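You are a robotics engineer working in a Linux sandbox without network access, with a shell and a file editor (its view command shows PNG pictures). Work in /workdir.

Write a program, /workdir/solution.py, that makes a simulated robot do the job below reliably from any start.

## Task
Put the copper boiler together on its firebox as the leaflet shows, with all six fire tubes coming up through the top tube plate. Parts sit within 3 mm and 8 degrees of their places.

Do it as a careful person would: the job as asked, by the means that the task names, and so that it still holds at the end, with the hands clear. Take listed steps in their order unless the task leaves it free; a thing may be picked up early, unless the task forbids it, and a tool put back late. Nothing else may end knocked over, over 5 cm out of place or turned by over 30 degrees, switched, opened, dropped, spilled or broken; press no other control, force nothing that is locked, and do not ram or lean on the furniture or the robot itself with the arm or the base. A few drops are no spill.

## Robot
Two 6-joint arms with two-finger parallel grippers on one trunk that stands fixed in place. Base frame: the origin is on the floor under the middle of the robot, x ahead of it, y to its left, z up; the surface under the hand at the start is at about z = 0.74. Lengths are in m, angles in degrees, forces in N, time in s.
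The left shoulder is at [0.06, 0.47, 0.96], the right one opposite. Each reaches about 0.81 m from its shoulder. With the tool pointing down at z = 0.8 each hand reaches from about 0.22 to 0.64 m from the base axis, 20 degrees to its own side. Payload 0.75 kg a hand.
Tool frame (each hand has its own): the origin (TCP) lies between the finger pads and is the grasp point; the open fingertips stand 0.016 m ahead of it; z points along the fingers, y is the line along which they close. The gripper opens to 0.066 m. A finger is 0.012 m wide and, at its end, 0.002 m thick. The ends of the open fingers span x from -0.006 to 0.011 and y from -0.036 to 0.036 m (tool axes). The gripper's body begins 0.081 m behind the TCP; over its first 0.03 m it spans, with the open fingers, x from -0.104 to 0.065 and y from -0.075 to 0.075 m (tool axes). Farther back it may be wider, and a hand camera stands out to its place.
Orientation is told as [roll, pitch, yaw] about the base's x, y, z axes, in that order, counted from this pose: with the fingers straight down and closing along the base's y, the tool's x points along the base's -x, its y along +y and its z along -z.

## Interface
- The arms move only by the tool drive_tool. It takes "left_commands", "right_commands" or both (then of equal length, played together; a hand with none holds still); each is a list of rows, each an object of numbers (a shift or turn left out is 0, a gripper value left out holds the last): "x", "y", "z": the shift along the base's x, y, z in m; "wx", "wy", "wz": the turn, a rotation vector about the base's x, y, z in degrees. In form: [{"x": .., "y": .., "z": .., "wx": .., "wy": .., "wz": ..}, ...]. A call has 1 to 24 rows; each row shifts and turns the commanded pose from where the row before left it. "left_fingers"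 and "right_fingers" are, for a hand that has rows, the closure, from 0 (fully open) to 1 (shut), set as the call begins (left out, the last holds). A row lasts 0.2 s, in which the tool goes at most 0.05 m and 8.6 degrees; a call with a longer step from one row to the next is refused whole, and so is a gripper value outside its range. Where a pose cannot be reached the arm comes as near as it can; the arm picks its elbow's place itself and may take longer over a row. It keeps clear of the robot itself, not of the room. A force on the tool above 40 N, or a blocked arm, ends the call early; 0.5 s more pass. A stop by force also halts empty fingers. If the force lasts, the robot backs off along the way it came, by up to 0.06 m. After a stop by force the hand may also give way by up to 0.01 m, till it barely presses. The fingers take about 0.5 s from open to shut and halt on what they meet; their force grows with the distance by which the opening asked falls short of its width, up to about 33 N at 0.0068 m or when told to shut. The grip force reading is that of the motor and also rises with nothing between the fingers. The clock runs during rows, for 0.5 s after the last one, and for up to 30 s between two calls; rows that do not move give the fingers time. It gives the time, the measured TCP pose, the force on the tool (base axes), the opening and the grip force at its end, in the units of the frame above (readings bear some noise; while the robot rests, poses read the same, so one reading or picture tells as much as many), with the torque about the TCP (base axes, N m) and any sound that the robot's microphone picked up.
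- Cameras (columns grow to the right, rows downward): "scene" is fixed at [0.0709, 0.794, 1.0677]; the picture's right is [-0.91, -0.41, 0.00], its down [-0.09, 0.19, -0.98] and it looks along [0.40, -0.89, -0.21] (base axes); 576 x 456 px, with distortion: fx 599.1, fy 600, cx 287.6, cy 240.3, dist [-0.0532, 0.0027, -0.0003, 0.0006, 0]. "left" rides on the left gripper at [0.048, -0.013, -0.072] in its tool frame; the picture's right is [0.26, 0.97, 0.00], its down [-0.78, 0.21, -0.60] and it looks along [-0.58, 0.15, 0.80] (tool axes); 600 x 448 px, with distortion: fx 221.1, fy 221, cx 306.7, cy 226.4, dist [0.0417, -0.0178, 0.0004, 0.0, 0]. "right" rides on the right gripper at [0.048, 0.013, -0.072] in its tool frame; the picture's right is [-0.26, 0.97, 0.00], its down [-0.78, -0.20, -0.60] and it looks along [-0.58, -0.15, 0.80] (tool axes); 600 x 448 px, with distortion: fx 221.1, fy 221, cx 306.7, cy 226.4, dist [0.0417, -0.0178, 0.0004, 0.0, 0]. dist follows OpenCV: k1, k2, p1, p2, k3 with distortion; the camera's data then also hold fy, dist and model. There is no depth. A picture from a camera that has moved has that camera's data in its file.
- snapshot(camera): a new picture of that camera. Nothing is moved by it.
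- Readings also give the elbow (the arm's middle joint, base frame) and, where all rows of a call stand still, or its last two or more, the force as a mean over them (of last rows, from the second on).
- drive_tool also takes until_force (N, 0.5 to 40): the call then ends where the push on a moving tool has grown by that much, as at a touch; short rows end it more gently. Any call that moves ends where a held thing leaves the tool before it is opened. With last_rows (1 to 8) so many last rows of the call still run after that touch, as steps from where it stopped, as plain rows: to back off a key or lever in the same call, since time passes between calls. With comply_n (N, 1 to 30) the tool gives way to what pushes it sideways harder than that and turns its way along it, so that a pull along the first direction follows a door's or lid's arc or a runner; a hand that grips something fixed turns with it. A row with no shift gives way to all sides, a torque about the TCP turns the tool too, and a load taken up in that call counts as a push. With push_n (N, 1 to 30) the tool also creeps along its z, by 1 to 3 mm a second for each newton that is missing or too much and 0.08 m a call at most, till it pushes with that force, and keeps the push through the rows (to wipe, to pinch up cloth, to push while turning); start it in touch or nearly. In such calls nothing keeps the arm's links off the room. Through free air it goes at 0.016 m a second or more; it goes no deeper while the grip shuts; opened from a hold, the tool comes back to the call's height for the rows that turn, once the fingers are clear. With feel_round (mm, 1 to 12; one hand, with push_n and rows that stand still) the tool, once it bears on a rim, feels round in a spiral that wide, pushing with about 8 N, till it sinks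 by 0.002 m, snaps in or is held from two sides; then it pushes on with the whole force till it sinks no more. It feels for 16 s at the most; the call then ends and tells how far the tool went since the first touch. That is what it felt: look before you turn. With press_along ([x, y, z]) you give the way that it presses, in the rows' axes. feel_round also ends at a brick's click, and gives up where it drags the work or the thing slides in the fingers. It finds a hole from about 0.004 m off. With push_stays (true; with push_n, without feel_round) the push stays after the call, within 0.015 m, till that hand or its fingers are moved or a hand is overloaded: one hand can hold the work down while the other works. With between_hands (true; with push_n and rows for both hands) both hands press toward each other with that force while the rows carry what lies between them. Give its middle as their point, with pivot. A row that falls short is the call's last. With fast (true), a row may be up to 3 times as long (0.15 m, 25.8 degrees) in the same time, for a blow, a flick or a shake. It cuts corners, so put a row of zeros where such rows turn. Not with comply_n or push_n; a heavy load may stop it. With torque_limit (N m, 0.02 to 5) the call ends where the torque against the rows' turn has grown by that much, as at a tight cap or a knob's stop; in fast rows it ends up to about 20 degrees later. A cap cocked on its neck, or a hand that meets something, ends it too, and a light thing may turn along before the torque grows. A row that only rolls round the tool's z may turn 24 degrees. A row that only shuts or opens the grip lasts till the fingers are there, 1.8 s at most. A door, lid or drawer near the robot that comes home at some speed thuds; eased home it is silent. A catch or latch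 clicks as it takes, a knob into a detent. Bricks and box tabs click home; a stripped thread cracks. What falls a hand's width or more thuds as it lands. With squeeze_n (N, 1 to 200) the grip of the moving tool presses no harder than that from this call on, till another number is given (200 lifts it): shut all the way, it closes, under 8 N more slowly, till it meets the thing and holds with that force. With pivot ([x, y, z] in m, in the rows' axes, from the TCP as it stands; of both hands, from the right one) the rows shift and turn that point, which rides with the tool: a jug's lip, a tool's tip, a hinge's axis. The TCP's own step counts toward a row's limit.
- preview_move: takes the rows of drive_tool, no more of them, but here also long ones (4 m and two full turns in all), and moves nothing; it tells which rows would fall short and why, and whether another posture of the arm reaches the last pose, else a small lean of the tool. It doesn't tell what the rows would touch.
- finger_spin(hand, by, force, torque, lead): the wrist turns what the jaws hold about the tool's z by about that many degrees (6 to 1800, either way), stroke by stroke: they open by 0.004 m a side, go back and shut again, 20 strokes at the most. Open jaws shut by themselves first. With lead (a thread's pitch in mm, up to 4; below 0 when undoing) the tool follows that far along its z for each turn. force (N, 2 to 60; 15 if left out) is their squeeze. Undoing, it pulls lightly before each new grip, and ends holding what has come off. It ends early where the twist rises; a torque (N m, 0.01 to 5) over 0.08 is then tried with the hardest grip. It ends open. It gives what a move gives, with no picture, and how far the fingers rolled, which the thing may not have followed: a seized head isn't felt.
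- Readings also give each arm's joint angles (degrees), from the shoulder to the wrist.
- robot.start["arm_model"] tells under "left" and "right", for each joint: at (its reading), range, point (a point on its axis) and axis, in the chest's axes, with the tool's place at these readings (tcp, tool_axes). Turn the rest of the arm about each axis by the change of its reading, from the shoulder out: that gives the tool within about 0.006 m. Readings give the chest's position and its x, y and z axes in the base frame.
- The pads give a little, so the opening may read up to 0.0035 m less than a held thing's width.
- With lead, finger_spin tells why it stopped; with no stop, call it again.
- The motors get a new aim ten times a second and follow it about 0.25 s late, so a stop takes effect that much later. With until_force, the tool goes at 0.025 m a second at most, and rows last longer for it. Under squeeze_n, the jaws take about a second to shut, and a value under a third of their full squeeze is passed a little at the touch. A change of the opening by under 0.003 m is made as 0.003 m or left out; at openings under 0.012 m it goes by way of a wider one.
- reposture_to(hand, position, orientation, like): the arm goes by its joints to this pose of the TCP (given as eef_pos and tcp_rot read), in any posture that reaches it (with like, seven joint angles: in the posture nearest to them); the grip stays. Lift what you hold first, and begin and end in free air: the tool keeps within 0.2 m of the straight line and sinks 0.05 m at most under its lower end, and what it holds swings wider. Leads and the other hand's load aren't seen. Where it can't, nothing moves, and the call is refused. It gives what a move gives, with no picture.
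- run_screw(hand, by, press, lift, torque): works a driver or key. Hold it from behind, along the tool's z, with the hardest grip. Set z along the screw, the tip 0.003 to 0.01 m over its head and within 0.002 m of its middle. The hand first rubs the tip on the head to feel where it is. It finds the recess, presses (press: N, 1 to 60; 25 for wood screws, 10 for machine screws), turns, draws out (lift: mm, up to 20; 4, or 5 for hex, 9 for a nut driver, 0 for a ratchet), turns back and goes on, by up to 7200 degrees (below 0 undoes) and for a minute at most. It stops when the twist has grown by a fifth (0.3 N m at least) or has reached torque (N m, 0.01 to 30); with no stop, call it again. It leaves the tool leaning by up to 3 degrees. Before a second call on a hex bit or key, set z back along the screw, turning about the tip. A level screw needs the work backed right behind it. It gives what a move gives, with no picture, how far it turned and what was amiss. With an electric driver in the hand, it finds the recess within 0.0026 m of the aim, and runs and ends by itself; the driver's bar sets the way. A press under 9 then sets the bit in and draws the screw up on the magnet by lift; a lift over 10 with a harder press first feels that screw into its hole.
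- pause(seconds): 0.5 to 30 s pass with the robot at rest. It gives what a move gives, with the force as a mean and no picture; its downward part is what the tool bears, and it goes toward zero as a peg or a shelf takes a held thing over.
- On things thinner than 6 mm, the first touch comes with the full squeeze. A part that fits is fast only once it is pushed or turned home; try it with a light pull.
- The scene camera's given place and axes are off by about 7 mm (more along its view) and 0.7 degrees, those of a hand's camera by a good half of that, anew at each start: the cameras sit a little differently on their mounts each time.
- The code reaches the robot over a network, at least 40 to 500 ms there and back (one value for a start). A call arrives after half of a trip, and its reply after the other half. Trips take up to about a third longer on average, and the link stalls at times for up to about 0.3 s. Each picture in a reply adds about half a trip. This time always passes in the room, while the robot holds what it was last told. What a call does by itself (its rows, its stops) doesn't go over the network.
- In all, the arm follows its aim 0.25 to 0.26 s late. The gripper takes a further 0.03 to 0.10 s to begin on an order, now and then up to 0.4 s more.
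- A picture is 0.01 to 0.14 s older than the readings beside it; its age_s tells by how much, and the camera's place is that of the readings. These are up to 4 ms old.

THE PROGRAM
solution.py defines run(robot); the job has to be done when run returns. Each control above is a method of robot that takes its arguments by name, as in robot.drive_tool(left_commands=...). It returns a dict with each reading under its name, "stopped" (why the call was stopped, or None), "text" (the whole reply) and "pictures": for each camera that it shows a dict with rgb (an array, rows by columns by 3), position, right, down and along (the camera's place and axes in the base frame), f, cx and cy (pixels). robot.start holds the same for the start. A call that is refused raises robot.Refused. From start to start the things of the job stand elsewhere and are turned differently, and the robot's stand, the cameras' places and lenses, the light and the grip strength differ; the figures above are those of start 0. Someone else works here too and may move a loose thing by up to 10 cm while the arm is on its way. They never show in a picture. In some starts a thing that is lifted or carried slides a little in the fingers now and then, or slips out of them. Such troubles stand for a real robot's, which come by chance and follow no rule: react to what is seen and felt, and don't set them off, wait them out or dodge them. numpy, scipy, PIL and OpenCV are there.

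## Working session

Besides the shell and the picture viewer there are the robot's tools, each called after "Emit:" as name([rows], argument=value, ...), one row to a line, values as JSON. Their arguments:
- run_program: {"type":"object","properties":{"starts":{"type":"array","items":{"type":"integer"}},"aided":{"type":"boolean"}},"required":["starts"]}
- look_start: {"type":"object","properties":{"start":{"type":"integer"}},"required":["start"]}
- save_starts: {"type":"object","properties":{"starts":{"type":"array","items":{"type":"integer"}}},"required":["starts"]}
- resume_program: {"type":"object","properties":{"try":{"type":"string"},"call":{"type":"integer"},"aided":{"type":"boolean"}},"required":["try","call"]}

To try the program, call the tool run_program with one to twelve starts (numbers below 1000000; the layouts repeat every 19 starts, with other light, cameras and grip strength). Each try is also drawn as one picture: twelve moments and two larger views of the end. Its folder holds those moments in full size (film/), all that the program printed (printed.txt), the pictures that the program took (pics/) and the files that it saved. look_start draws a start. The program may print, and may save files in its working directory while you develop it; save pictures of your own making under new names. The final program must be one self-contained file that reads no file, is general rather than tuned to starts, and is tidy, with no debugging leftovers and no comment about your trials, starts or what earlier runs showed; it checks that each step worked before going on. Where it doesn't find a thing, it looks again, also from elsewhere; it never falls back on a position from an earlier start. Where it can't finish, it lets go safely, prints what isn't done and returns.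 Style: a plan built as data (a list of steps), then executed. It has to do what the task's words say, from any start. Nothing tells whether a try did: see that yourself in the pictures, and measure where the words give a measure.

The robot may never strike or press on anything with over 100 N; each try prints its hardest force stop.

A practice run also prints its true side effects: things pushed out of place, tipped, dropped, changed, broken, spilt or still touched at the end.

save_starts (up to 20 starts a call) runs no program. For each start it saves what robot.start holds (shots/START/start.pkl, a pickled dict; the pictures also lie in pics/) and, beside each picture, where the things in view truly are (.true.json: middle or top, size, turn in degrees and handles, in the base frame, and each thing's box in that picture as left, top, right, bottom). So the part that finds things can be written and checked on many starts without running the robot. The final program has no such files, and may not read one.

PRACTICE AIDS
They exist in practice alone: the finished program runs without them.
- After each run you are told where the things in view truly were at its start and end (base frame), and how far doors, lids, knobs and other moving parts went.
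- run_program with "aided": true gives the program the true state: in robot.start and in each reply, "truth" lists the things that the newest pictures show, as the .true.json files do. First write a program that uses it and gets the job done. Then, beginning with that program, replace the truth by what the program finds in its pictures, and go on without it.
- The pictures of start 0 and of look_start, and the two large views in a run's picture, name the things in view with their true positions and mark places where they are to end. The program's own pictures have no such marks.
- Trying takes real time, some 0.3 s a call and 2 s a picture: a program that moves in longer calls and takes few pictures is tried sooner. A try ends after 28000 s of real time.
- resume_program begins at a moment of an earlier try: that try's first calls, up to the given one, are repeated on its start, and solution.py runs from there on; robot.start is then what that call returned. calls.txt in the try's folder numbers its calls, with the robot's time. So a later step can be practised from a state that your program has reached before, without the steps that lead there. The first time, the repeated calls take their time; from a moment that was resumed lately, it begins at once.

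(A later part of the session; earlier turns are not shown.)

View /workdir/v/scenes1.png

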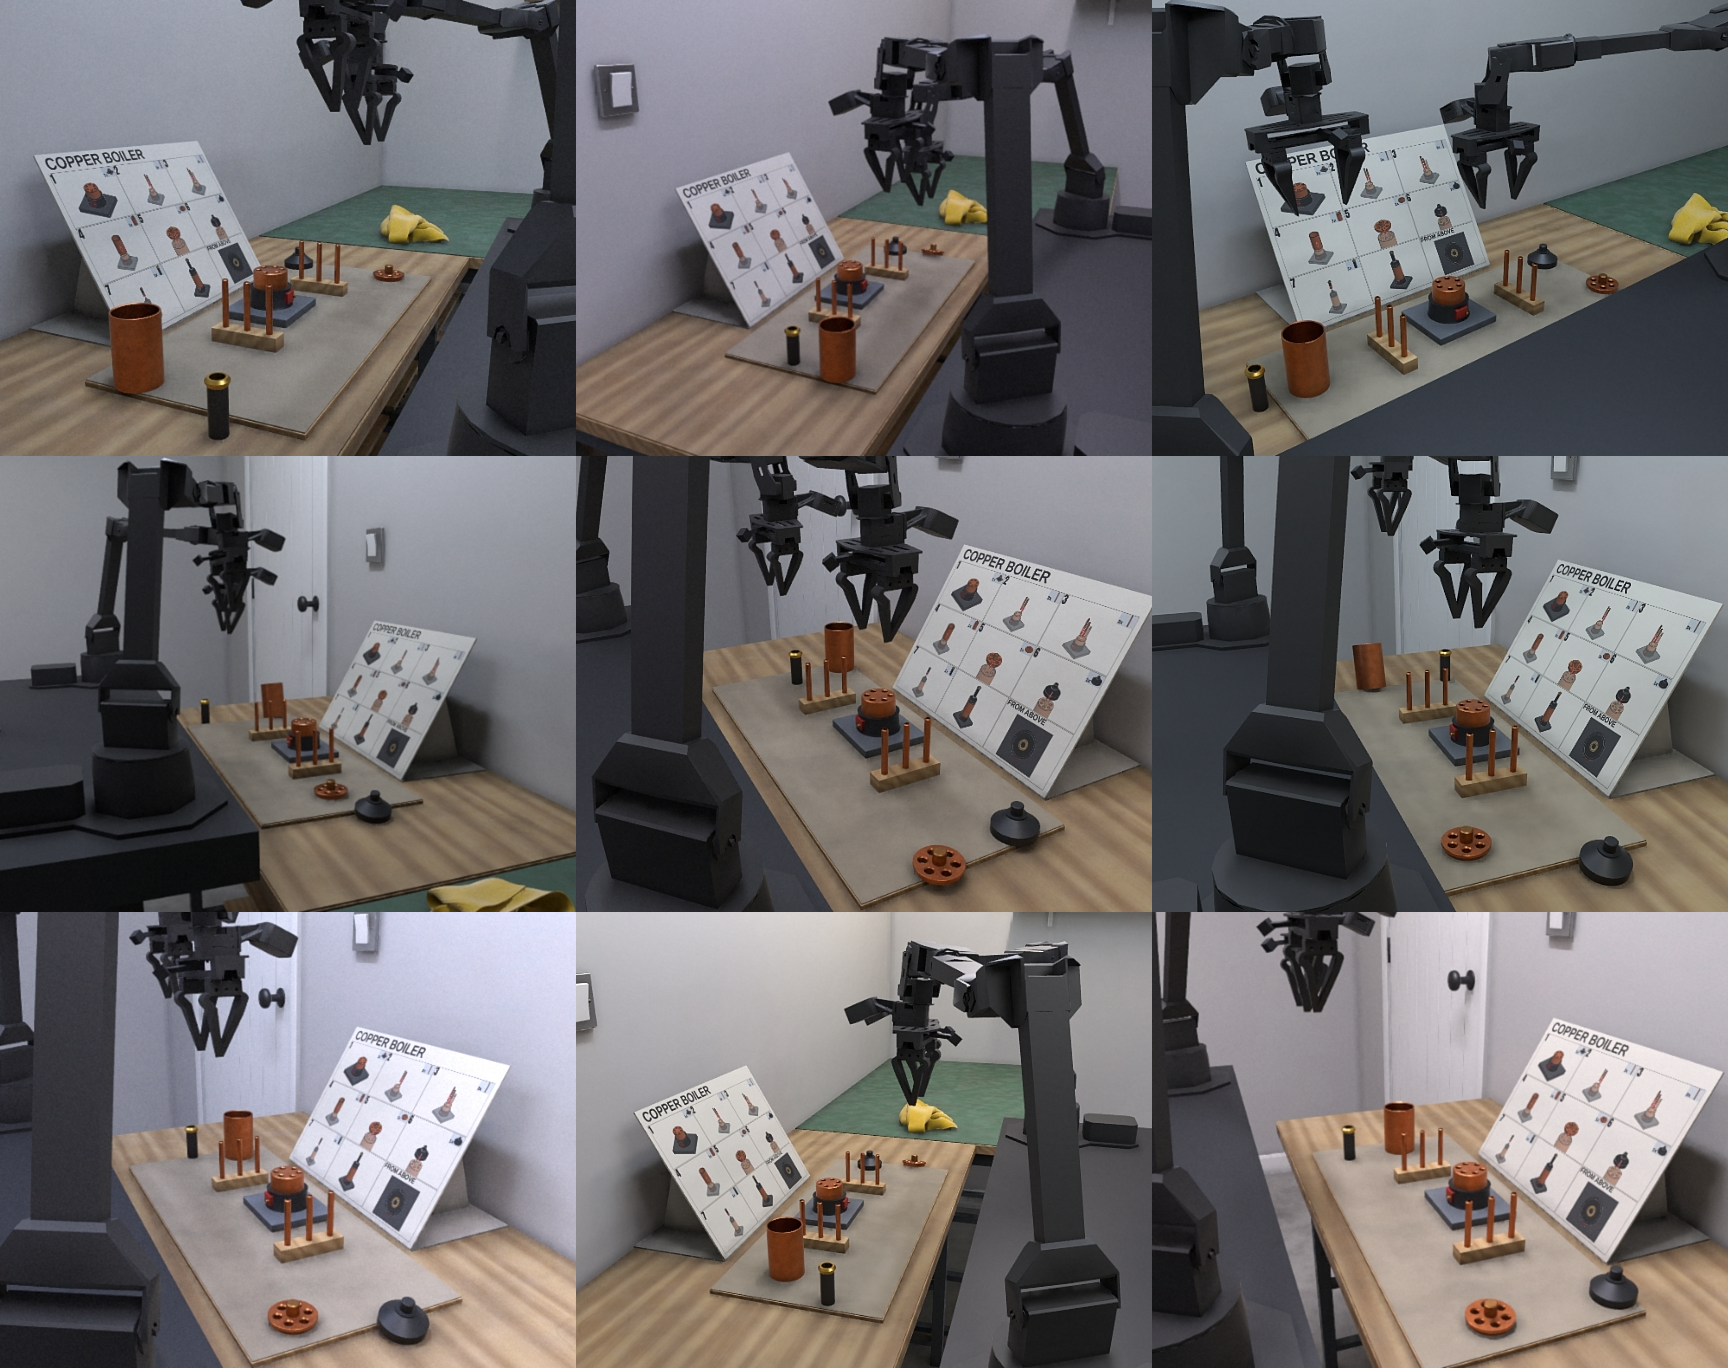

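View /workdir/v/scenes2.png

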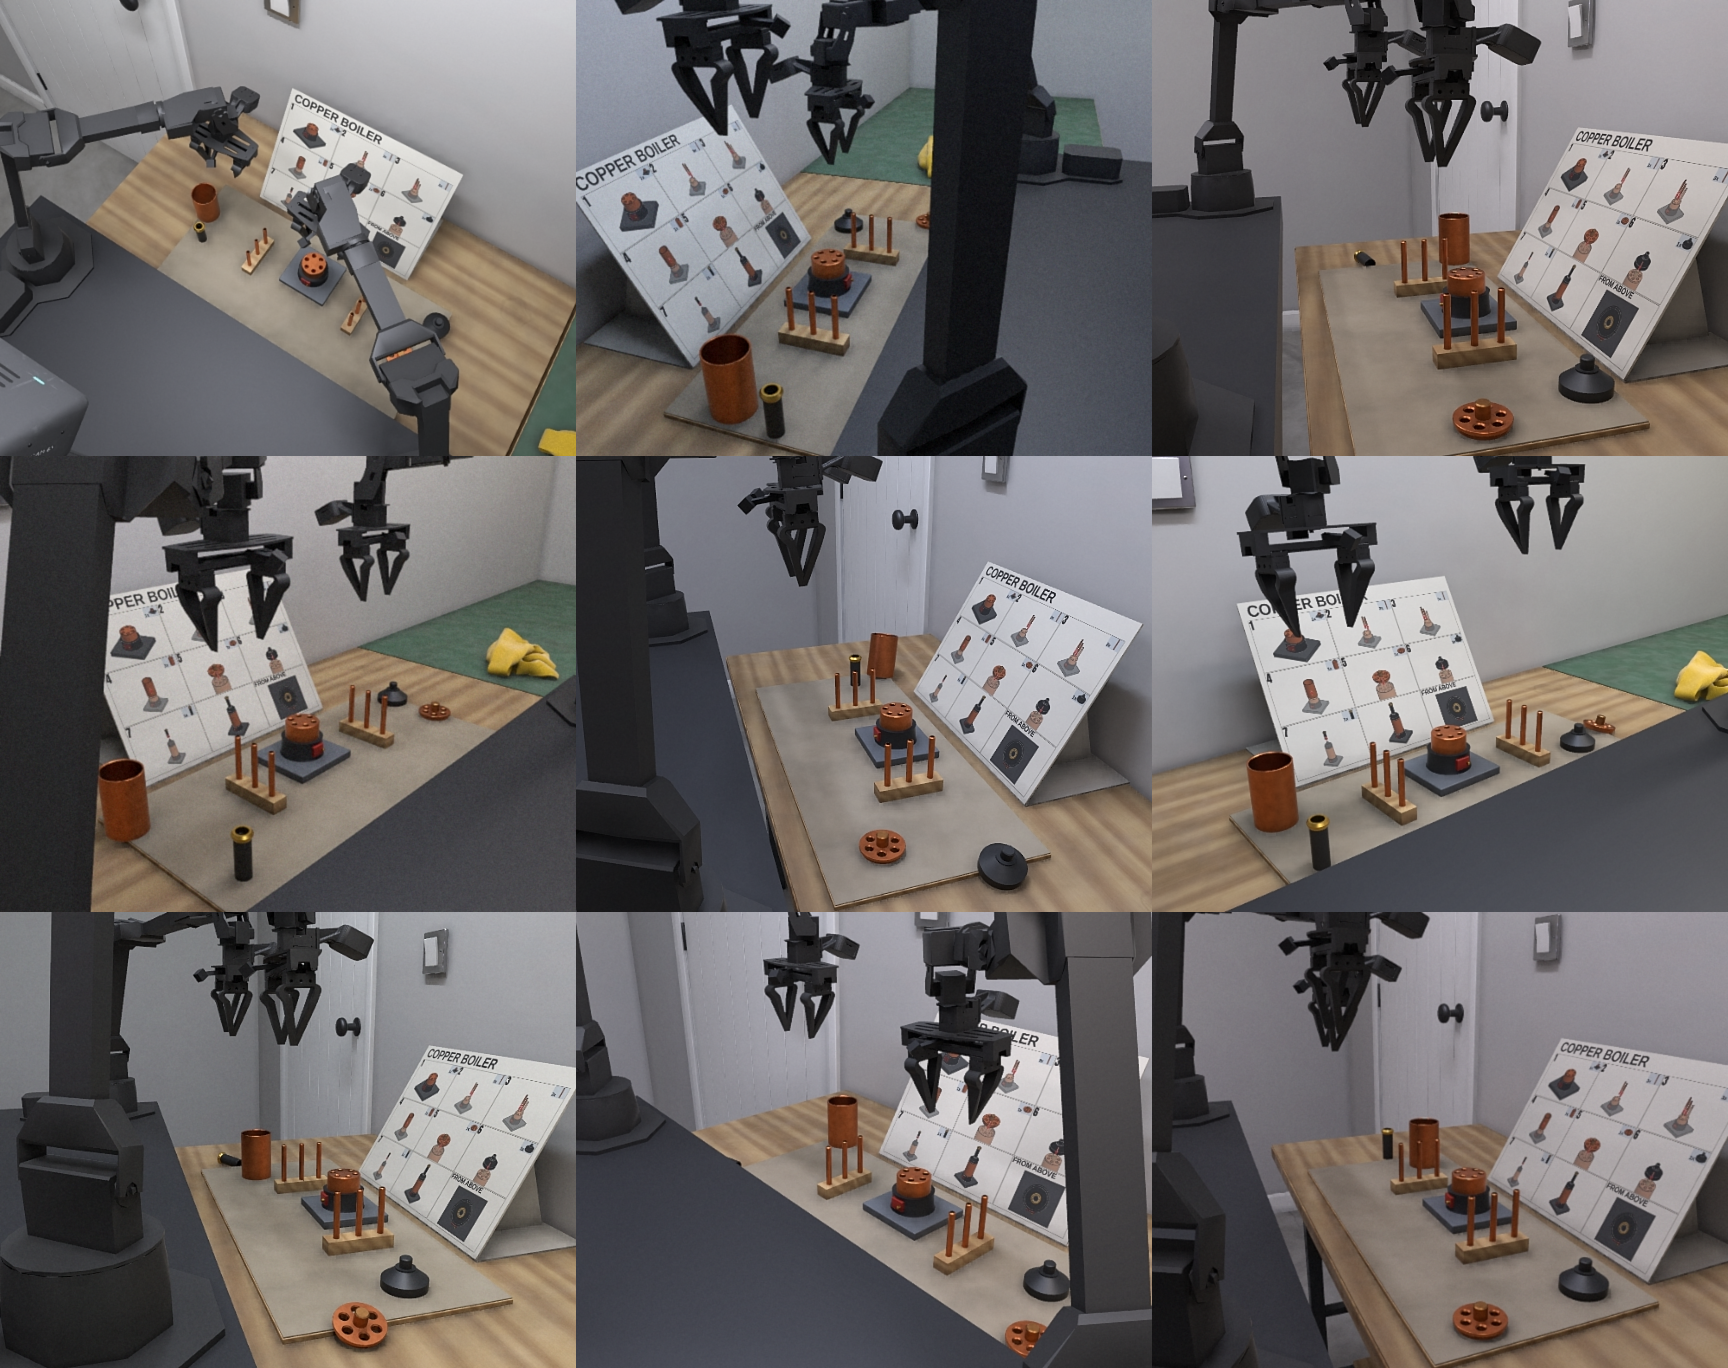

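Emit:
look_start(start=11)

```text
time: 0.0
left_eef_pos: [0.3262, 0.1377, 1.0341]
left_tcp_rot: [0.5, 0.4, 0.0]
left_contact_force: [-1.2, 0.7, -0.3]
left_torque: [0.0, 0.01, 0.01]
left_opening: 0.066
left_grip_force: 0.1
left_joint angles: [51.3, 13.5, 0.0, 77.2, 0.1, 89.9, 51.2]
left_elbow: [0.1398, 0.37, 1.2381]
right_eef_pos: [0.3654, -0.2028, 1.0056]
right_tcp_rot: [-0.4, 0.5, 0.1]
right_contact_force: [-0.4, -0.2, -0.2]
right_torque: [-0.03, 0.04, 0.02]
right_opening: 0.066
right_grip_force: 0.0
right_joint angles: [41.1, 10.0, 0.0, 87.7, 0.1, 83.0, 41.0]
right_elbow: [0.143, -0.397, 1.2448]
chest position: [-0.0001, 0.0, 0.9599]
chest axes: [[1.0, 0.0, 0.0], [0.0, 1.0, 0.0], [0.0, 0.0, 1.0]]
pictures: runs/002_start11/pics/000_scene.png, runs/002_start11/pics/000_right.png, runs/002_start11/pics/000_left.png
```

```bash
cd /workdir; python3 -c "
import cv2,numpy as np
a=cv2.imread('shots/11/pics/000_scene.png')
cv2.imwrite('v/a.png',cv2.resize(a[100:456,140:576],None,fx=3.5,fy=3.5,interpolation=cv2.INTER_CUBIC))
a=cv2.imread('shots/4/pics/000_scene.png')
cv2.imwrite('v/b.png',cv2.resize(a[70:456,160:576],None,fx=3.5,fy=3.5,interpolation=cv2.INTER_CUBIC))
"
```

```text
(no output)
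```

View /workdir/v/a.png

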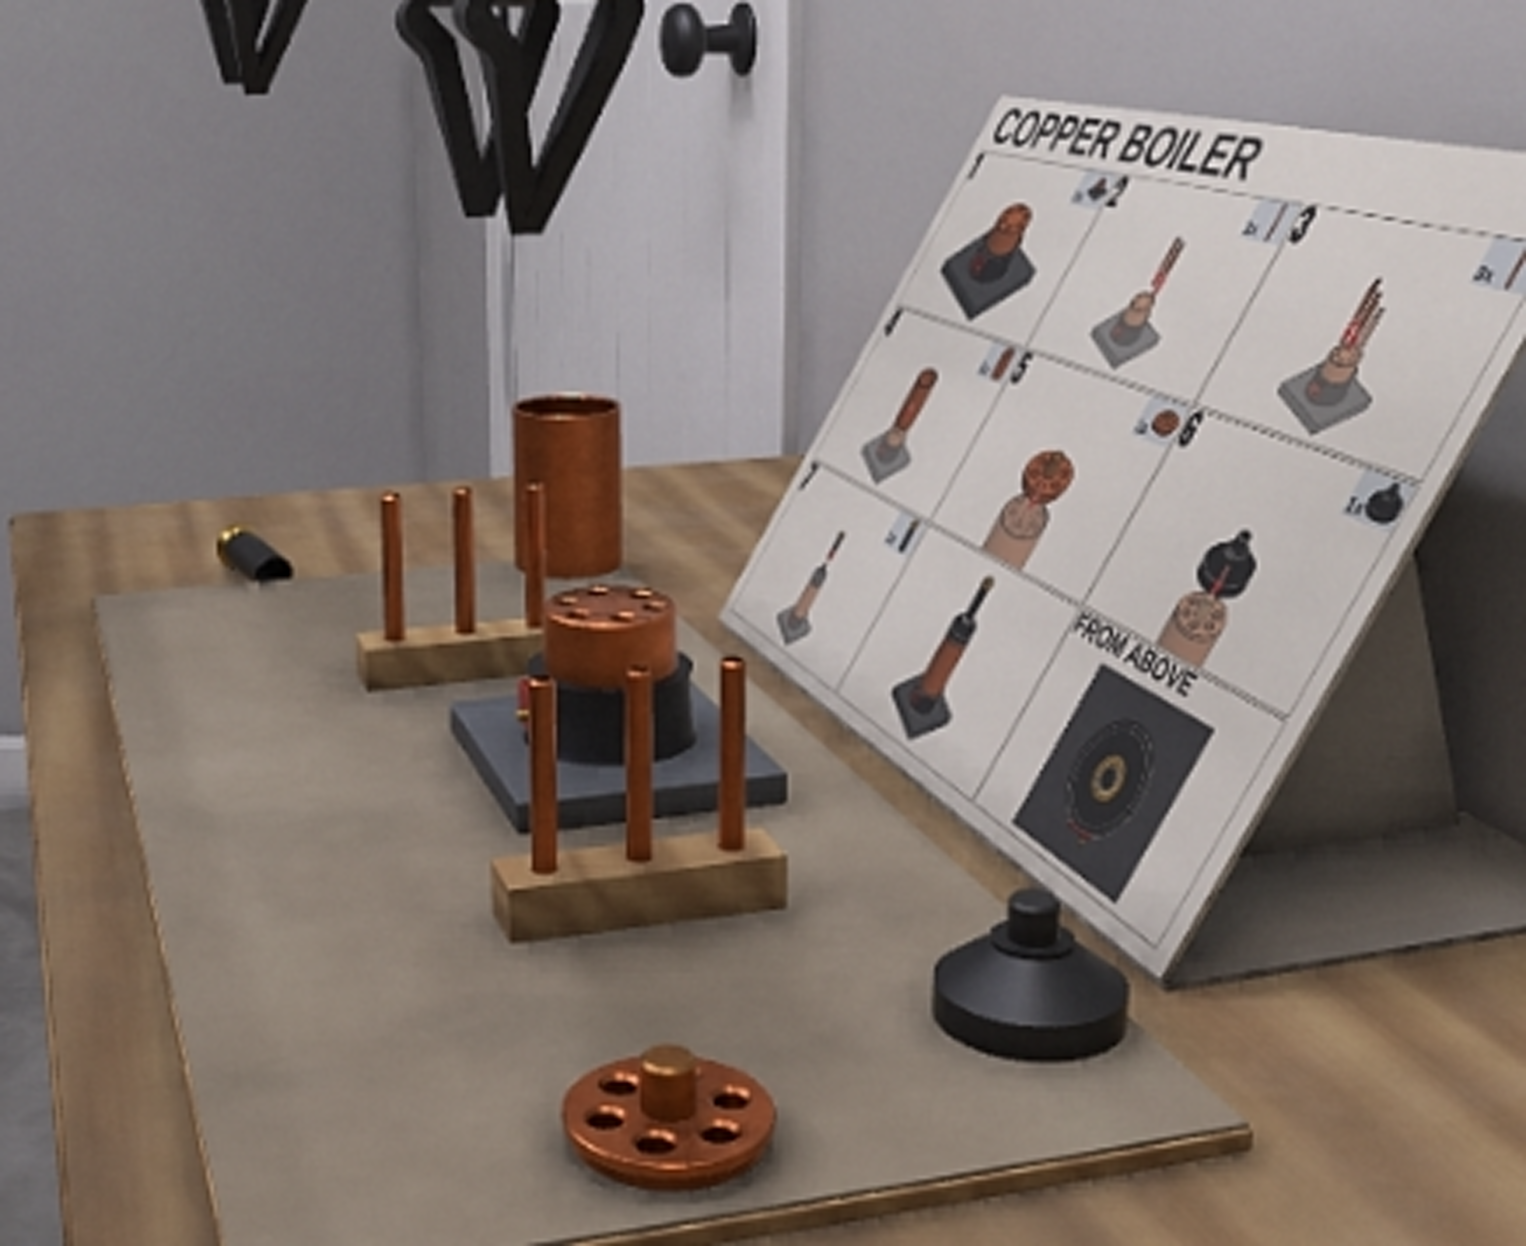

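View /workdir/v/b.png

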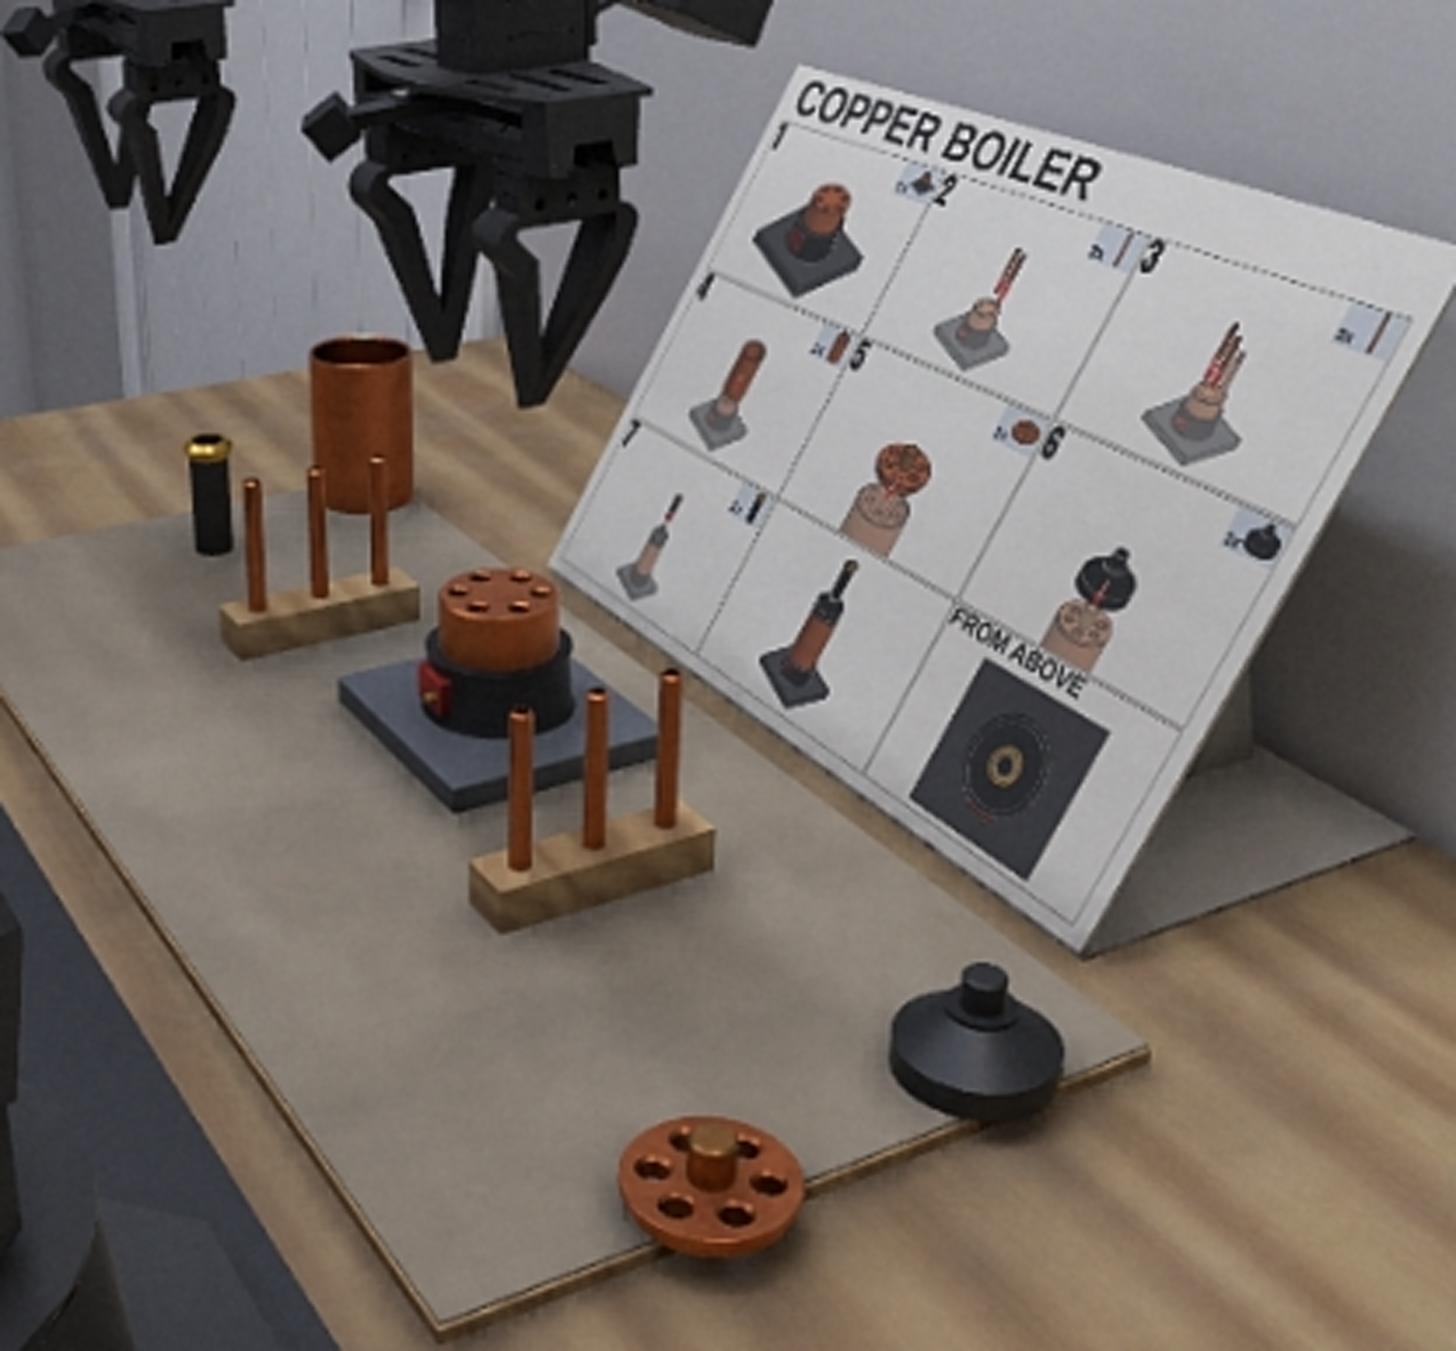

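View /workdir/runs/002_start11/pics/000_left.png

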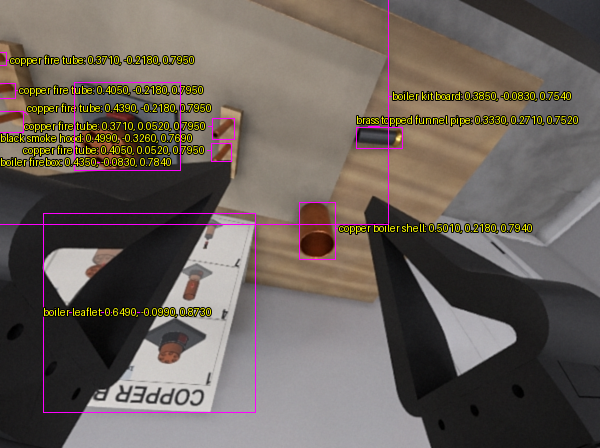

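```bash
cd /workdir; python3 -c "
import pickle
for s in range(19):
    d=pickle.load(open(f'shots/{s}/start.pkl','rb'))
    for c in ['left','right','scene']:
        p=d['pictures'][c]
        print(s,c,p['rgb'].shape,p['f'],p['fy'],p['cx'],p['cy'],p['dist'],p['model'], end=' | ')
    print()
" | cut -c1-330
cat > solution.py <<'EOF'
import numpy as np, pickle
from scipy.spatial.transform import Rotation as Rot
R0=np.diag([-1.,1,-1])
def pose(r,h):
    return np.array(r[h+'_eef_pos']), Rot.from_euler('xyz',r[h+'_tcp_rot'],degrees=True).as_matrix()@R0
def run(robot):
    r=robot.start
    print(r.get('truth'))
    cmd={h:list(pose(r,h)) for h in ('left','right')}
    log=[]
    def go(h,p,rpy,**k):
        R=Rot.from_euler('xyz',rpy,degrees=True).as_matrix()@R0
        d=np.array(p)-cmd[h][0]; w=Rot.from_matrix(R@cmd[h][1].T).as_rotvec(degrees=True)
        n=int(max(1,np.ceil(np.linalg.norm(d)/0.025),np.ceil(np.linalg.norm(w)/6)))
        rows=[dict(zip(['x','y','z','wx','wy','wz'],map(float,np.r_[d,w]/n)))]*n
        r=robot.drive_tool(**{h+'_commands':rows},**k)
        cmd[h]=[np.array(p),R]
        print('GO',h,p,rpy,list(r.keys()),list(r['pictures']))
        print(r['text'])
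        log.append(r)
        return r
    go('left',[0.33,0.25,1.0],[0,0,0])
    go('right',[0.48,-0.03,0.97],[0,0,0])
    r=robot.snapshot(camera='right'); print(r['text'],r.keys()); log.append(r)
    go('right',[0.53,-0.03,0.92],[0,-20,0])
    r=robot.snapshot(camera='right'); log.append(r)
    go('right',[0.485,-0.033,0.87],[0,0,0])
    r=robot.snapshot(camera='right'); log.append(r)
    go('right',[0.485,-0.033,0.87],[0,0,0],right_fingers=1)
    r=robot.snapshot(camera='right'); log.append(r)
    go('right',[0.364,-0.304,0.89],[0,0,0],right_fingers=0)
    go('right',[0.364,-0.304,0.82],[0,0,0])
    r=robot.snapshot(camera='right'); log.append(r)
    pickle.dump(log,open('log.pkl','wb'))
EOF
```

```text
0 left (448, 600, 3) 221.1 221.0 306.7 226.4 [ 0.0417 -0.0178  0.0004  0.      0.    ] radial | 0 right (448, 600, 3) 221.1 221.0 306.7 226.4 [ 0.0417 -0.0178  0.0004  0.      0.    ] radial | 0 scene (456, 576, 3) 599.1 600.0 287.6 240.3 [-0.0532  0.0027 -0.0003  0.0006  0.    ] radial | 
1 left (448, 600, 3) 221.1 221.0 306.7 226.4 [ 0.0417 -0.0178  0.0004  0.      0.    ] radial | 1 right (448, 600, 3) 221.1 221.0 306.7 226.4 [ 0.0417 -0.0178  0.0004  0.      0.    ] radial | 1 scene (456, 576, 3) 599.1 600.0 287.6 240.3 [-0.0532  0.0027 -0.0003  0.0006  0.    ] radial | 
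2 left (448, 600, 3) 221.1 221.0 306.7 226.4 [ 0.0417 -0.0178  0.0004  0.      0.    ] radial | 2 right (448, 600, 3) 221.1 221.0 306.7 226.4 [ 0.0417 -0.0178  0.0004  0.      0.    ] radial | 2 scene (456, 576, 3) 599.1 600.0 287.6 240.3 [-0.0532  0.0027 -0.0003  0.0006  0.    ] radial | 
3 left (448, 600, 3) 221.1 221.0 306.7 226.4 [ 0.0417 -0.0178  0.0004  0.      0.    ] radial | 3 right (448, 600, 3) 221.1 221.0 306.7 226.4 [ 0.0417 -0.0178  0.0004  0.      0.    ] radial | 3 scene (456, 576, 3) 599.1 600.0 287.6 240.3 [-0.0532  0.0027 -0.0003  0.0006  0.    ] radial | 
4 left (448, 600, 3) 221.1 221.0 306.7 226.4 [ 0.0417 -0.0178  0.0004  0.      0.    ] radial | 4 right (448, 600, 3) 221.1 221.0 306.7 226.4 [ 0.0417 -0.0178  0.0004  0.      0.    ] radial | 4 scene (456, 576, 3) 579.3 580.2 287.6 240.3 [-0.0532  0.0027 -0.0003  0.0006  0.    ] radial | 
5 left (448, 600, 3) 221.1 221.0 306.7 226.4 [ 0.0417 -0.0178  0.0004  0.      0.    ] radial | 5 right (448, 600, 3) 221.1 221.0 306.7 226.4 [ 0.0417 -0.0178  0.0004  0.      0.    ] radial | 5 scene (456, 576, 3) 599.1 600.0 287.6 240.3 [-0.0532  0.0027 -0.0003  0.0006  0.    ] radial | 
6 left (448, 600, 3) 221.1 221.0 306.7 226.4 [ 0.0417 -0.0178  0.0004  0.      0.    ] radial | 6 right (448, 600, 3) 221.1 221.0 306.7 226.4 [ 0.0417 -0.0178  0.0004  0.      0.    ] radial | 6 scene (456, 576, 3) 596.6 597.5 287.6 240.3 [-0.0532  0.0027 -0.0003  0.0006  0.    ] radial | 
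7 left (448, 600, 3) 221.1 221.0 306.7 226.4 [ 0.0417 -0.0178  0.0004  0.      0.    ] radial | 7 right (448, 600, 3) 221.1 221.0 306.7 226.4 [ 0.0417 -0.0178  0.0004  0.      0.    ] radial | 7 scene (456, 576, 3) 599.1 600.0 287.6 240.3 [-0.0532  0.0027 -0.0003  0.0006  0.    ] radial | 
8 left (448, 600, 3) 221.1 221.0 306.7 226.4 [ 0.0417 -0.0178  0.0004  0.      0.    ] radial | 8 right (448, 600, 3) 221.1 221.0 306.7 226.4 [ 0.0417 -0.0178  0.0004  0.      0.    ] radial | 8 scene (456, 576, 3) 590.9 591.8 287.6 240.3 [-0.0532  0.0027 -0.0003  0.0006  0.    ] radial | 
9 left (448, 600, 3) 221.1 221.0 306.7 226.4 [ 0.0417 -0.0178  0.0004  0.      0.    ] radial | 9 right (448, 600, 3) 221.1 221.0 306.7 226.4 [ 0.0417 -0.0178  0.0004  0.      0.    ] radial | 9 scene (456, 576, 3) 599.1 600.0 287.6 240.3 [-0.0532  0.0027 -0.0003  0.0006  0.    ] radial | 
10 left (448, 600, 3) 221.1 221.0 306.7 226.4 [ 0.0417 -0.0178  0.0004  0.      0.    ] radial | 10 right (448, 600, 3) 221.1 221.0 306.7 226.4 [ 0.0417 -0.0178  0.0004  0.      0.    ] radial | 10 scene (456, 576, 3) 550.9 551.7 287.6 240.3 [-0.0532  0.0027 -0.0003  0.0006  0.    ] radial | 
11 left (448, 600, 3) 221.1 221.0 306.7 226.4 [ 0.0417 -0.0178  0.0004  0.      0.    ] radial | 11 right (448, 600, 3) 221.1 221.0 306.7 226.4 [ 0.0417 -0.0178  0.0004  0.      0.    ] radial | 11 scene (456, 576, 3) 599.1 600.0 287.6 240.3 [-0.0532  0.0027 -0.0003  0.0006  0.    ] radial | 
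12 left (448, 600, 3) 221.1 221.0 306.7 226.4 [ 0.0417 -0.0178  0.0004  0.      0.    ] radial | 12 right (448, 600, 3) 221.1 221.0 306.7 226.4 [ 0.0417 -0.0178  0.0004  0.      0.    ] radial | 12 scene (456, 576, 3) 599.1 600.0 287.6 240.3 [-0.0532  0.0027 -0.0003  0.0006  0.    ] radial | 
13 left (448, 600, 3) 221.1 221.0 306.7 226.4 [ 0.0417 -0.0178  0.0004  0.      0.    ] radial | 13 right (448, 600, 3) 221.1 221.0 306.7 226.4 [ 0.0417 -0.0178  0.0004  0.      0.    ] radial | 13 scene (456, 576, 3) 570.6 571.5 287.6 240.3 [-0.0532  0.0027 -0.0003  0.0006  0.    ] radial | 
14 left (448, 600, 3) 221.1 221.0 306.7 226.4 [ 0.0417 -0.0178  0.0004  0.      0.    ] radial | 14 right (448, 600, 3) 221.1 221.0 306.7 226.4 [ 0.0417 -0.0178  0.0004  0.      0.    ] radial | 14 scene (456, 576, 3) 599.1 600.0 287.6 240.3 [-0.0532  0.0027 -0.0003  0.0006  0.    ] radial | 
15 left (448, 600, 3) 221.1 221.0 306.7 226.4 [ 0.0417 -0.0178  0.0004  0.      0.    ] radial | 15 right (448, 600, 3) 221.1 221.0 306.7 226.4 [ 0.0417 -0.0178  0.0004  0.      0.    ] radial | 15 scene (456, 576, 3) 560.2 561.1 287.6 240.3 [-0.0532  0.0027 -0.0003  0.0006  0.    ] radial | 
16 left (448, 600, 3) 221.1 221.0 306.7 226.4 [ 0.0417 -0.0178  0.0004  0.      0.    ] radial | 16 right (448, 600, 3) 221.1 221.0 306.7 226.4 [ 0.0417 -0.0178  0.0004  0.      0.    ] radial | 16 scene (456, 576, 3) 599.1 600.0 287.6 240.3 [-0.0532  0.0027 -0.0003  0.0006  0.    ] radial | 
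17 left (448, 600, 3) 221.1 221.0 306.7 226.4 [ 0.0417 -0.0178  0.0004  0.      0.    ] radial | 17 right (448, 600, 3) 221.1 221.0 306.7 226.4 [ 0.0417 -0.0178  0.0004  0.      0.    ] radial | 17 scene (456, 576, 3) 560.3 561.2 287.6 240.3 [-0.0532  0.0027 -0.0003  0.0006  0.    ] radial | 
18 left (448, 600, 3) 221.1 221.0 306.7 226.4 [ 0.0417 -0.0178  0.0004  0.      0.    ] radial | 18 right (448, 600, 3) 221.1 221.0 306.7 226.4 [ 0.0417 -0.0178  0.0004  0.      0.    ] radial | 18 scene (456, 576, 3) 599.1 600.0 287.6 240.3 [-0.0532  0.0027 -0.0003  0.0006  0.    ] radial | 
```

Emit:
run_program(starts=[0], aided=true)

```text
start 0: the program ran to its end; ended at 13 s after 12 calls; force stops 0; side effects: none; picture: runs/003_start0/film.png
truly, at the start (base frame, m): copper fire tube middle [0.421, 0.102, 0.795], turned -90.0 degrees; copper fire tube middle [0.421, -0.168, 0.795], turned -90.0 degrees; copper fire tube middle [0.455, 0.102, 0.795], turned -90.0 degrees; copper fire tube middle [0.455, -0.168, 0.795], turned -90.0 degrees; copper fire tube middle [0.489, 0.102, 0.795], turned -90.0 degrees; copper fire tube middle [0.489, -0.168, 0.795], turned -90.0 degrees; copper boiler shell middle [0.515, 0.264, 0.794], turned -107.0 degrees; top tube plate middle [0.364, -0.304, 0.762], turned -66.0 degrees; black smoke hood middle [0.558, -0.316, 0.769], turned 158.0 degrees; brass topped funnel pipe middle [0.376, 0.313, 0.772], turned 34.0 degrees; boiler firebox middle [0.485, -0.033, 0.784], turned -90.0 degrees; boiler kit board middle [0.435, -0.033, 0.754], turned -90.0 degrees; boiler leaflet middle [0.697, -0.033, 0.873], turned -90.0 degrees
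truly, at the end (base frame, m): copper fire tube middle [0.421, 0.102, 0.795], turned -90.0 degrees; copper fire tube middle [0.421, -0.168, 0.795], turned -90.0 degrees; copper fire tube middle [0.455, 0.102, 0.795], turned -90.0 degrees; copper fire tube middle [0.455, -0.168, 0.795], turned -90.0 degrees; copper fire tube middle [0.489, 0.102, 0.795], turned -90.0 degrees; copper fire tube middle [0.489, -0.168, 0.795], turned -90.0 degrees; copper boiler shell middle [0.515, 0.264, 0.794], turned -107.0 degrees; top tube plate middle [0.364, -0.304, 0.762], turned -66.0 degrees; black smoke hood middle [0.558, -0.316, 0.769], turned 158.0 degrees; brass topped funnel pipe middle [0.376, 0.313, 0.772], turned 34.0 degrees; boiler kit board middle [0.435, -0.033, 0.754], turned -90.0 degrees; boiler firebox middle [0.485, -0.033, 0.784], turned -90.0 degrees; yellow duster middle [0.428, -0.725, 0.766], its own corners [[0.404, -0.771, 0.741], [0.318, -0.711, 0.744], [0.463, -0.732, 0.81], [0.479, -0.812, 0.747]], 19% lying open
osition: [-0.0001, 0.0, 0.96]
chest axes: [[1.0, 0.0, 0.0], [0.0, 1.0, 0.0], [0.0, 0.0, 1.0]]
GO right [0.364, -0.304, 0.89] [0, 0, 0] ['stopped', 'text', 'time', 'left_eef_pos', 'left_tcp_rot', 'left_contact_force', 'left_torque', 'left_opening', 'left_grip_force', 'left_joint angles', 'left_elbow', 'right_eef_pos', 'right_tcp_rot', 'right_contact_force', 'right_torque', 'right_opening', 'right_grip_force', 'right_joint angles', 'right_elbow', "right joints allow a turn about the tool's z of", 'chest position', 'chest axes', 'truth', 'pictures'] []
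time: 11.3
left_eef_pos: [0.3302, 0.2502, 0.9953]
left_tcp_rot: [0.3, 0.8, 0.0]
left_contact_force: [2.5, -3.1, -0.3]
left_torque: [0.06, 0.1, -0.01]
left_opening: 0.066
left_grip_force: 0.0
left_joint angles: [39.0, -0.2, 0.0, 102.8, 0.3, 78.3, 38.9]
left_elbow: [0.1051, 0.433, 1.2602]
right_eef_pos: [0.3139, -0.326, 0.9135]
right_tcp_rot: [0.0, 0.8, 0.1]
right_contact_force: [5.9, 3.2, -0.5]
right_torque: [-0.14, 0.15, -0.02]
right_opening: 0.066
right_grip_force: 0.0
right_joint angles: [29.3, -4.7, 0.0, 124.8, 0.5, 60.6, 28.9]
right_elbow: [0.0902, -0.4528, 1.2641]
right joints allow a turn about the tool's z of: [140.0, -200.0]
chest position: [-0.0001, 0.0, 0.96]
chest axes: [[1.0, 0.0, 0.0], [0.0, 1.0, 0.0], [0.0, 0.0, 1.0]]
GO right [0.364, -0.304, 0.82] [0, 0, 0] ['stopped', 'text', 'time', 'left_eef_pos', 'left_tcp_rot', 'left_contact_force', 'left_torque', 'left_opening', 'left_grip_force', 'left_joint angles', 'left_elbow', 'right_eef_pos', 'right_tcp_rot', 'right_contact_force', 'right_torque', 'right_opening', 'right_grip_force', 'right_joint angles', 'right_elbow', "right joints allow a turn about the tool's z of", 'chest position', 'chest axes', 'truth', 'pictures'] []
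time: 12.5
left_eef_pos: [0.3301, 0.2502, 0.9955]
left_tcp_rot: [0.3, 0.8, 0.0]
left_contact_force: [3.8, -2.0, -0.2]
left_torque: [0.03, 0.11, 0.02]
left_opening: 0.066
left_grip_force: 0.1
left_joint angles: [39.0, -0.2, 0.0, 102.8, 0.3, 78.3, 38.9]
left_elbow: [0.1051, 0.433, 1.2602]
right_eef_pos: [0.3148, -0.3262, 0.8547]
right_tcp_rot: [0.8, -0.7, 0.1]
right_contact_force: [0.4, -0.3, 2.6]
right_torque: [-0.07, 0.11, 0.0]
right_opening: 0.066
right_grip_force: 0.1
right_joint angles: [29.2, 1.8, 0.0, 130.9, 0.6, 46.3, 28.6]
right_elbow: [0.1199, -0.436, 1.2578]
right joints allow a turn about the tool's z of: [140.0, -200.0]
chest position: [-0.0001, 0.0, 0.96]
chest axes: [[1.0, 0.0, 0.0], [0.0, 1.0, 0.0], [0.0, 0.0, 1.0]]
```

```bash
cd /workdir/runs/003_start0; ls . pics; cat calls.txt; grep -v -E "^left_|^chest|elbow|torque" printed.txt | cut -c1-300 | tail -n +2 | head -90
```

```text
.:
calls.txt
film
film.png
log.pkl
pics
printed.txt
solution.py

pics:
000_left.json
000_left.png
000_right.json
000_right.png
000_scene.json
000_scene.png
003_right.json
003_right.png
005_right.json
005_right.png
008_right.json
008_right.png
010_right.json
010_right.png
014_right.json
014_right.png
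1 1.6 s drive_tool
2 3.2 s drive_tool
3 3.4 s snapshot
4 4.9 s drive_tool
5 5.1 s snapshot
6 6.6 s drive_tool
7 6.7 s snapshot
8 8.0 s drive_tool
9 8.2 s snapshot
10 11.3 s drive_tool
11 12.5 s drive_tool
12 12.7 s snapshot
time: 1.6
right_eef_pos: [0.3414, -0.0926, 1.0335]
right_tcp_rot: [-0.7, 0.5, 0.0]
right_contact_force: [-2.8, -4.4, -2.4]
right_opening: 0.066
right_grip_force: 0.0
right_joint angles: [53.3, 23.6, 0.0, 62.1, 0.0, 95.1, 53.2]
left joints allow a turn about the tool's z of: [210.0, -130.0]
time: 3.2
right_eef_pos: [0.4299, -0.0522, 0.9913]
right_tcp_rot: [-0.4, 0.3, 0.1]
right_contact_force: [-2.3, -2.0, 0.2]
right_opening: 0.066
right_grip_force: 0.0
right_joint angles: [48.5, 55.6, 0.0, 12.8, 0.0, 112.2, 48.3]
right hand out of reach, approached as far as the arm can: row 5 (row 5: the arm is stretched; short by 0.01 m and 0.0 degrees)
right joints allow a turn about the tool's z of: [120.0, -220.0]
taken dict_keys(['stopped', 'text', 'taken', 'truth', 'pictures'])
time: 4.9
right_eef_pos: [0.4796, -0.0536, 0.9208]
right_tcp_rot: [-1.5, -18.1, 0.9]
right_contact_force: [8.5, 11.3, 0.3]
right_opening: 0.066
right_grip_force: 0.1
right_joint angles: [49.6, 44.6, 0.0, 49.5, -14.9, 75.4, 51.3]
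right joints allow a turn about the tool's z of: [120.0, -220.0]
time: 6.6
right_eef_pos: [0.4349, -0.0568, 0.8941]
right_tcp_rot: [0.3, -0.3, 0.1]
right_contact_force: [-8.2, -9.0, -0.7]
right_opening: 0.066
right_grip_force: 0.0
right_joint angles: [47.8, 46.3, 0.0, 49.5, 0.0, 83.9, 47.7]
right joints allow a turn about the tool's z of: [120.0, -220.0]
time: 8.0
right_eef_pos: [0.4345, -0.0559, 0.8934]
right_tcp_rot: [0.3, 0.0, 0.0]
right_contact_force: [-0.8, -2.9, 0.4]
right_mean force: [-3.69, -3.84, 0.08]
right_opening: 0.0
right_grip_force: 23.9
right_joint angles: [47.8, 46.6, 0.0, 49.1, 0.2, 84.1, 47.7]
right joints allow a turn about the tool's z of: [120.0, -220.0]
time: 11.3
right_eef_pos: [0.3139, -0.326, 0.9135]
right_tcp_rot: [0.0, 0.8, 0.1]
right_contact_force: [5.9, 3.2, -0.5]
right_opening: 0.066
right_grip_force: 0.0
right_joint angles: [29.3, -4.7, 0.0, 124.8, 0.5, 60.6, 28.9]
right joints allow a turn about the tool's z of: [140.0, -200.0]
time: 12.5
right_eef_pos: [0.3148, -0.3262, 0.8547]
right_tcp_rot: [0.8, -0.7, 0.1]
right_contact_force: [0.4, -0.3, 2.6]
right_opening: 0.066
right_grip_force: 0.1
right_joint angles: [29.2, 1.8, 0.0, 130.9, 0.6, 46.3, 28.6]
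right joints allow a turn about the tool's z of: [140.0, -200.0]
```

View /workdir/runs/003_start0/film.png

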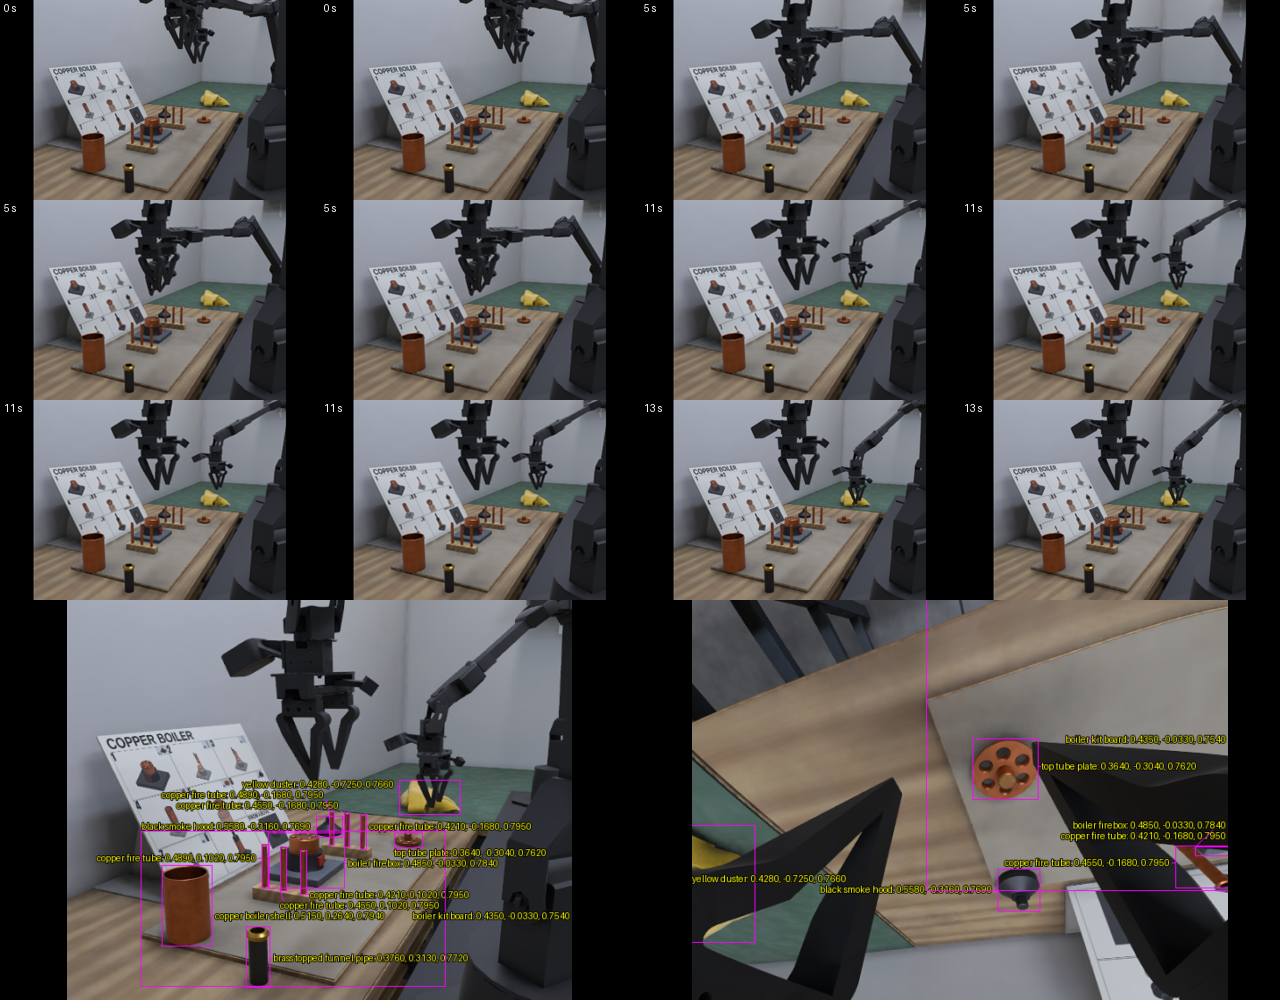

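```bash
cd /workdir/runs/003_start0; python3 -c "
import cv2,numpy as np
ims=[cv2.imread(f'pics/{n}_right.png') for n in ('003','005','008','010')]
cv2.imwrite('/workdir/v/a.png',cv2.resize(np.vstack([np.hstack(ims[:2]),np.hstack(ims[2:])]),None,fx=1.4,fy=1.4,interpolation=cv2.INTER_CUBIC))
"; head -1 printed.txt | cut -c1-600; ls film
```

```text
[{'name': 'copper fire tube', 'centre': [0.421, 0.102, 0.795], 'size': [0.009, 0.009, 0.085], 'yaw': -90.0, 'tilt': 0, 'foot_top_z': [0.753, 0.838]}, {'name': 'copper fire tube', 'centre': [0.421, -0.168, 0.795], 'size': [0.009, 0.009, 0.085], 'yaw': -90.0, 'tilt': 0, 'foot_top_z': [0.753, 0.838]}, {'name': 'copper fire tube', 'centre': [0.455, 0.102, 0.795], 'size': [0.009, 0.009, 0.085], 'yaw': -90.0, 'tilt': 0, 'foot_top_z': [0.753, 0.838]}, {'name': 'copper fire tube', 'centre': [0.455, -0.168, 0.795], 'size': [0.009, 0.009, 0.085], 'yaw': -90.0, 'tilt': 0, 'foot_top_z': [0.753, 0.838]}, {
00_0s.png
01_0s.png
02_5s.png
03_5s.png
04_5s.png
05_5s.png
06_11s.png
07_11s.png
08_11s.png
09_11s.png
10_13s.png
11_13s.png
```

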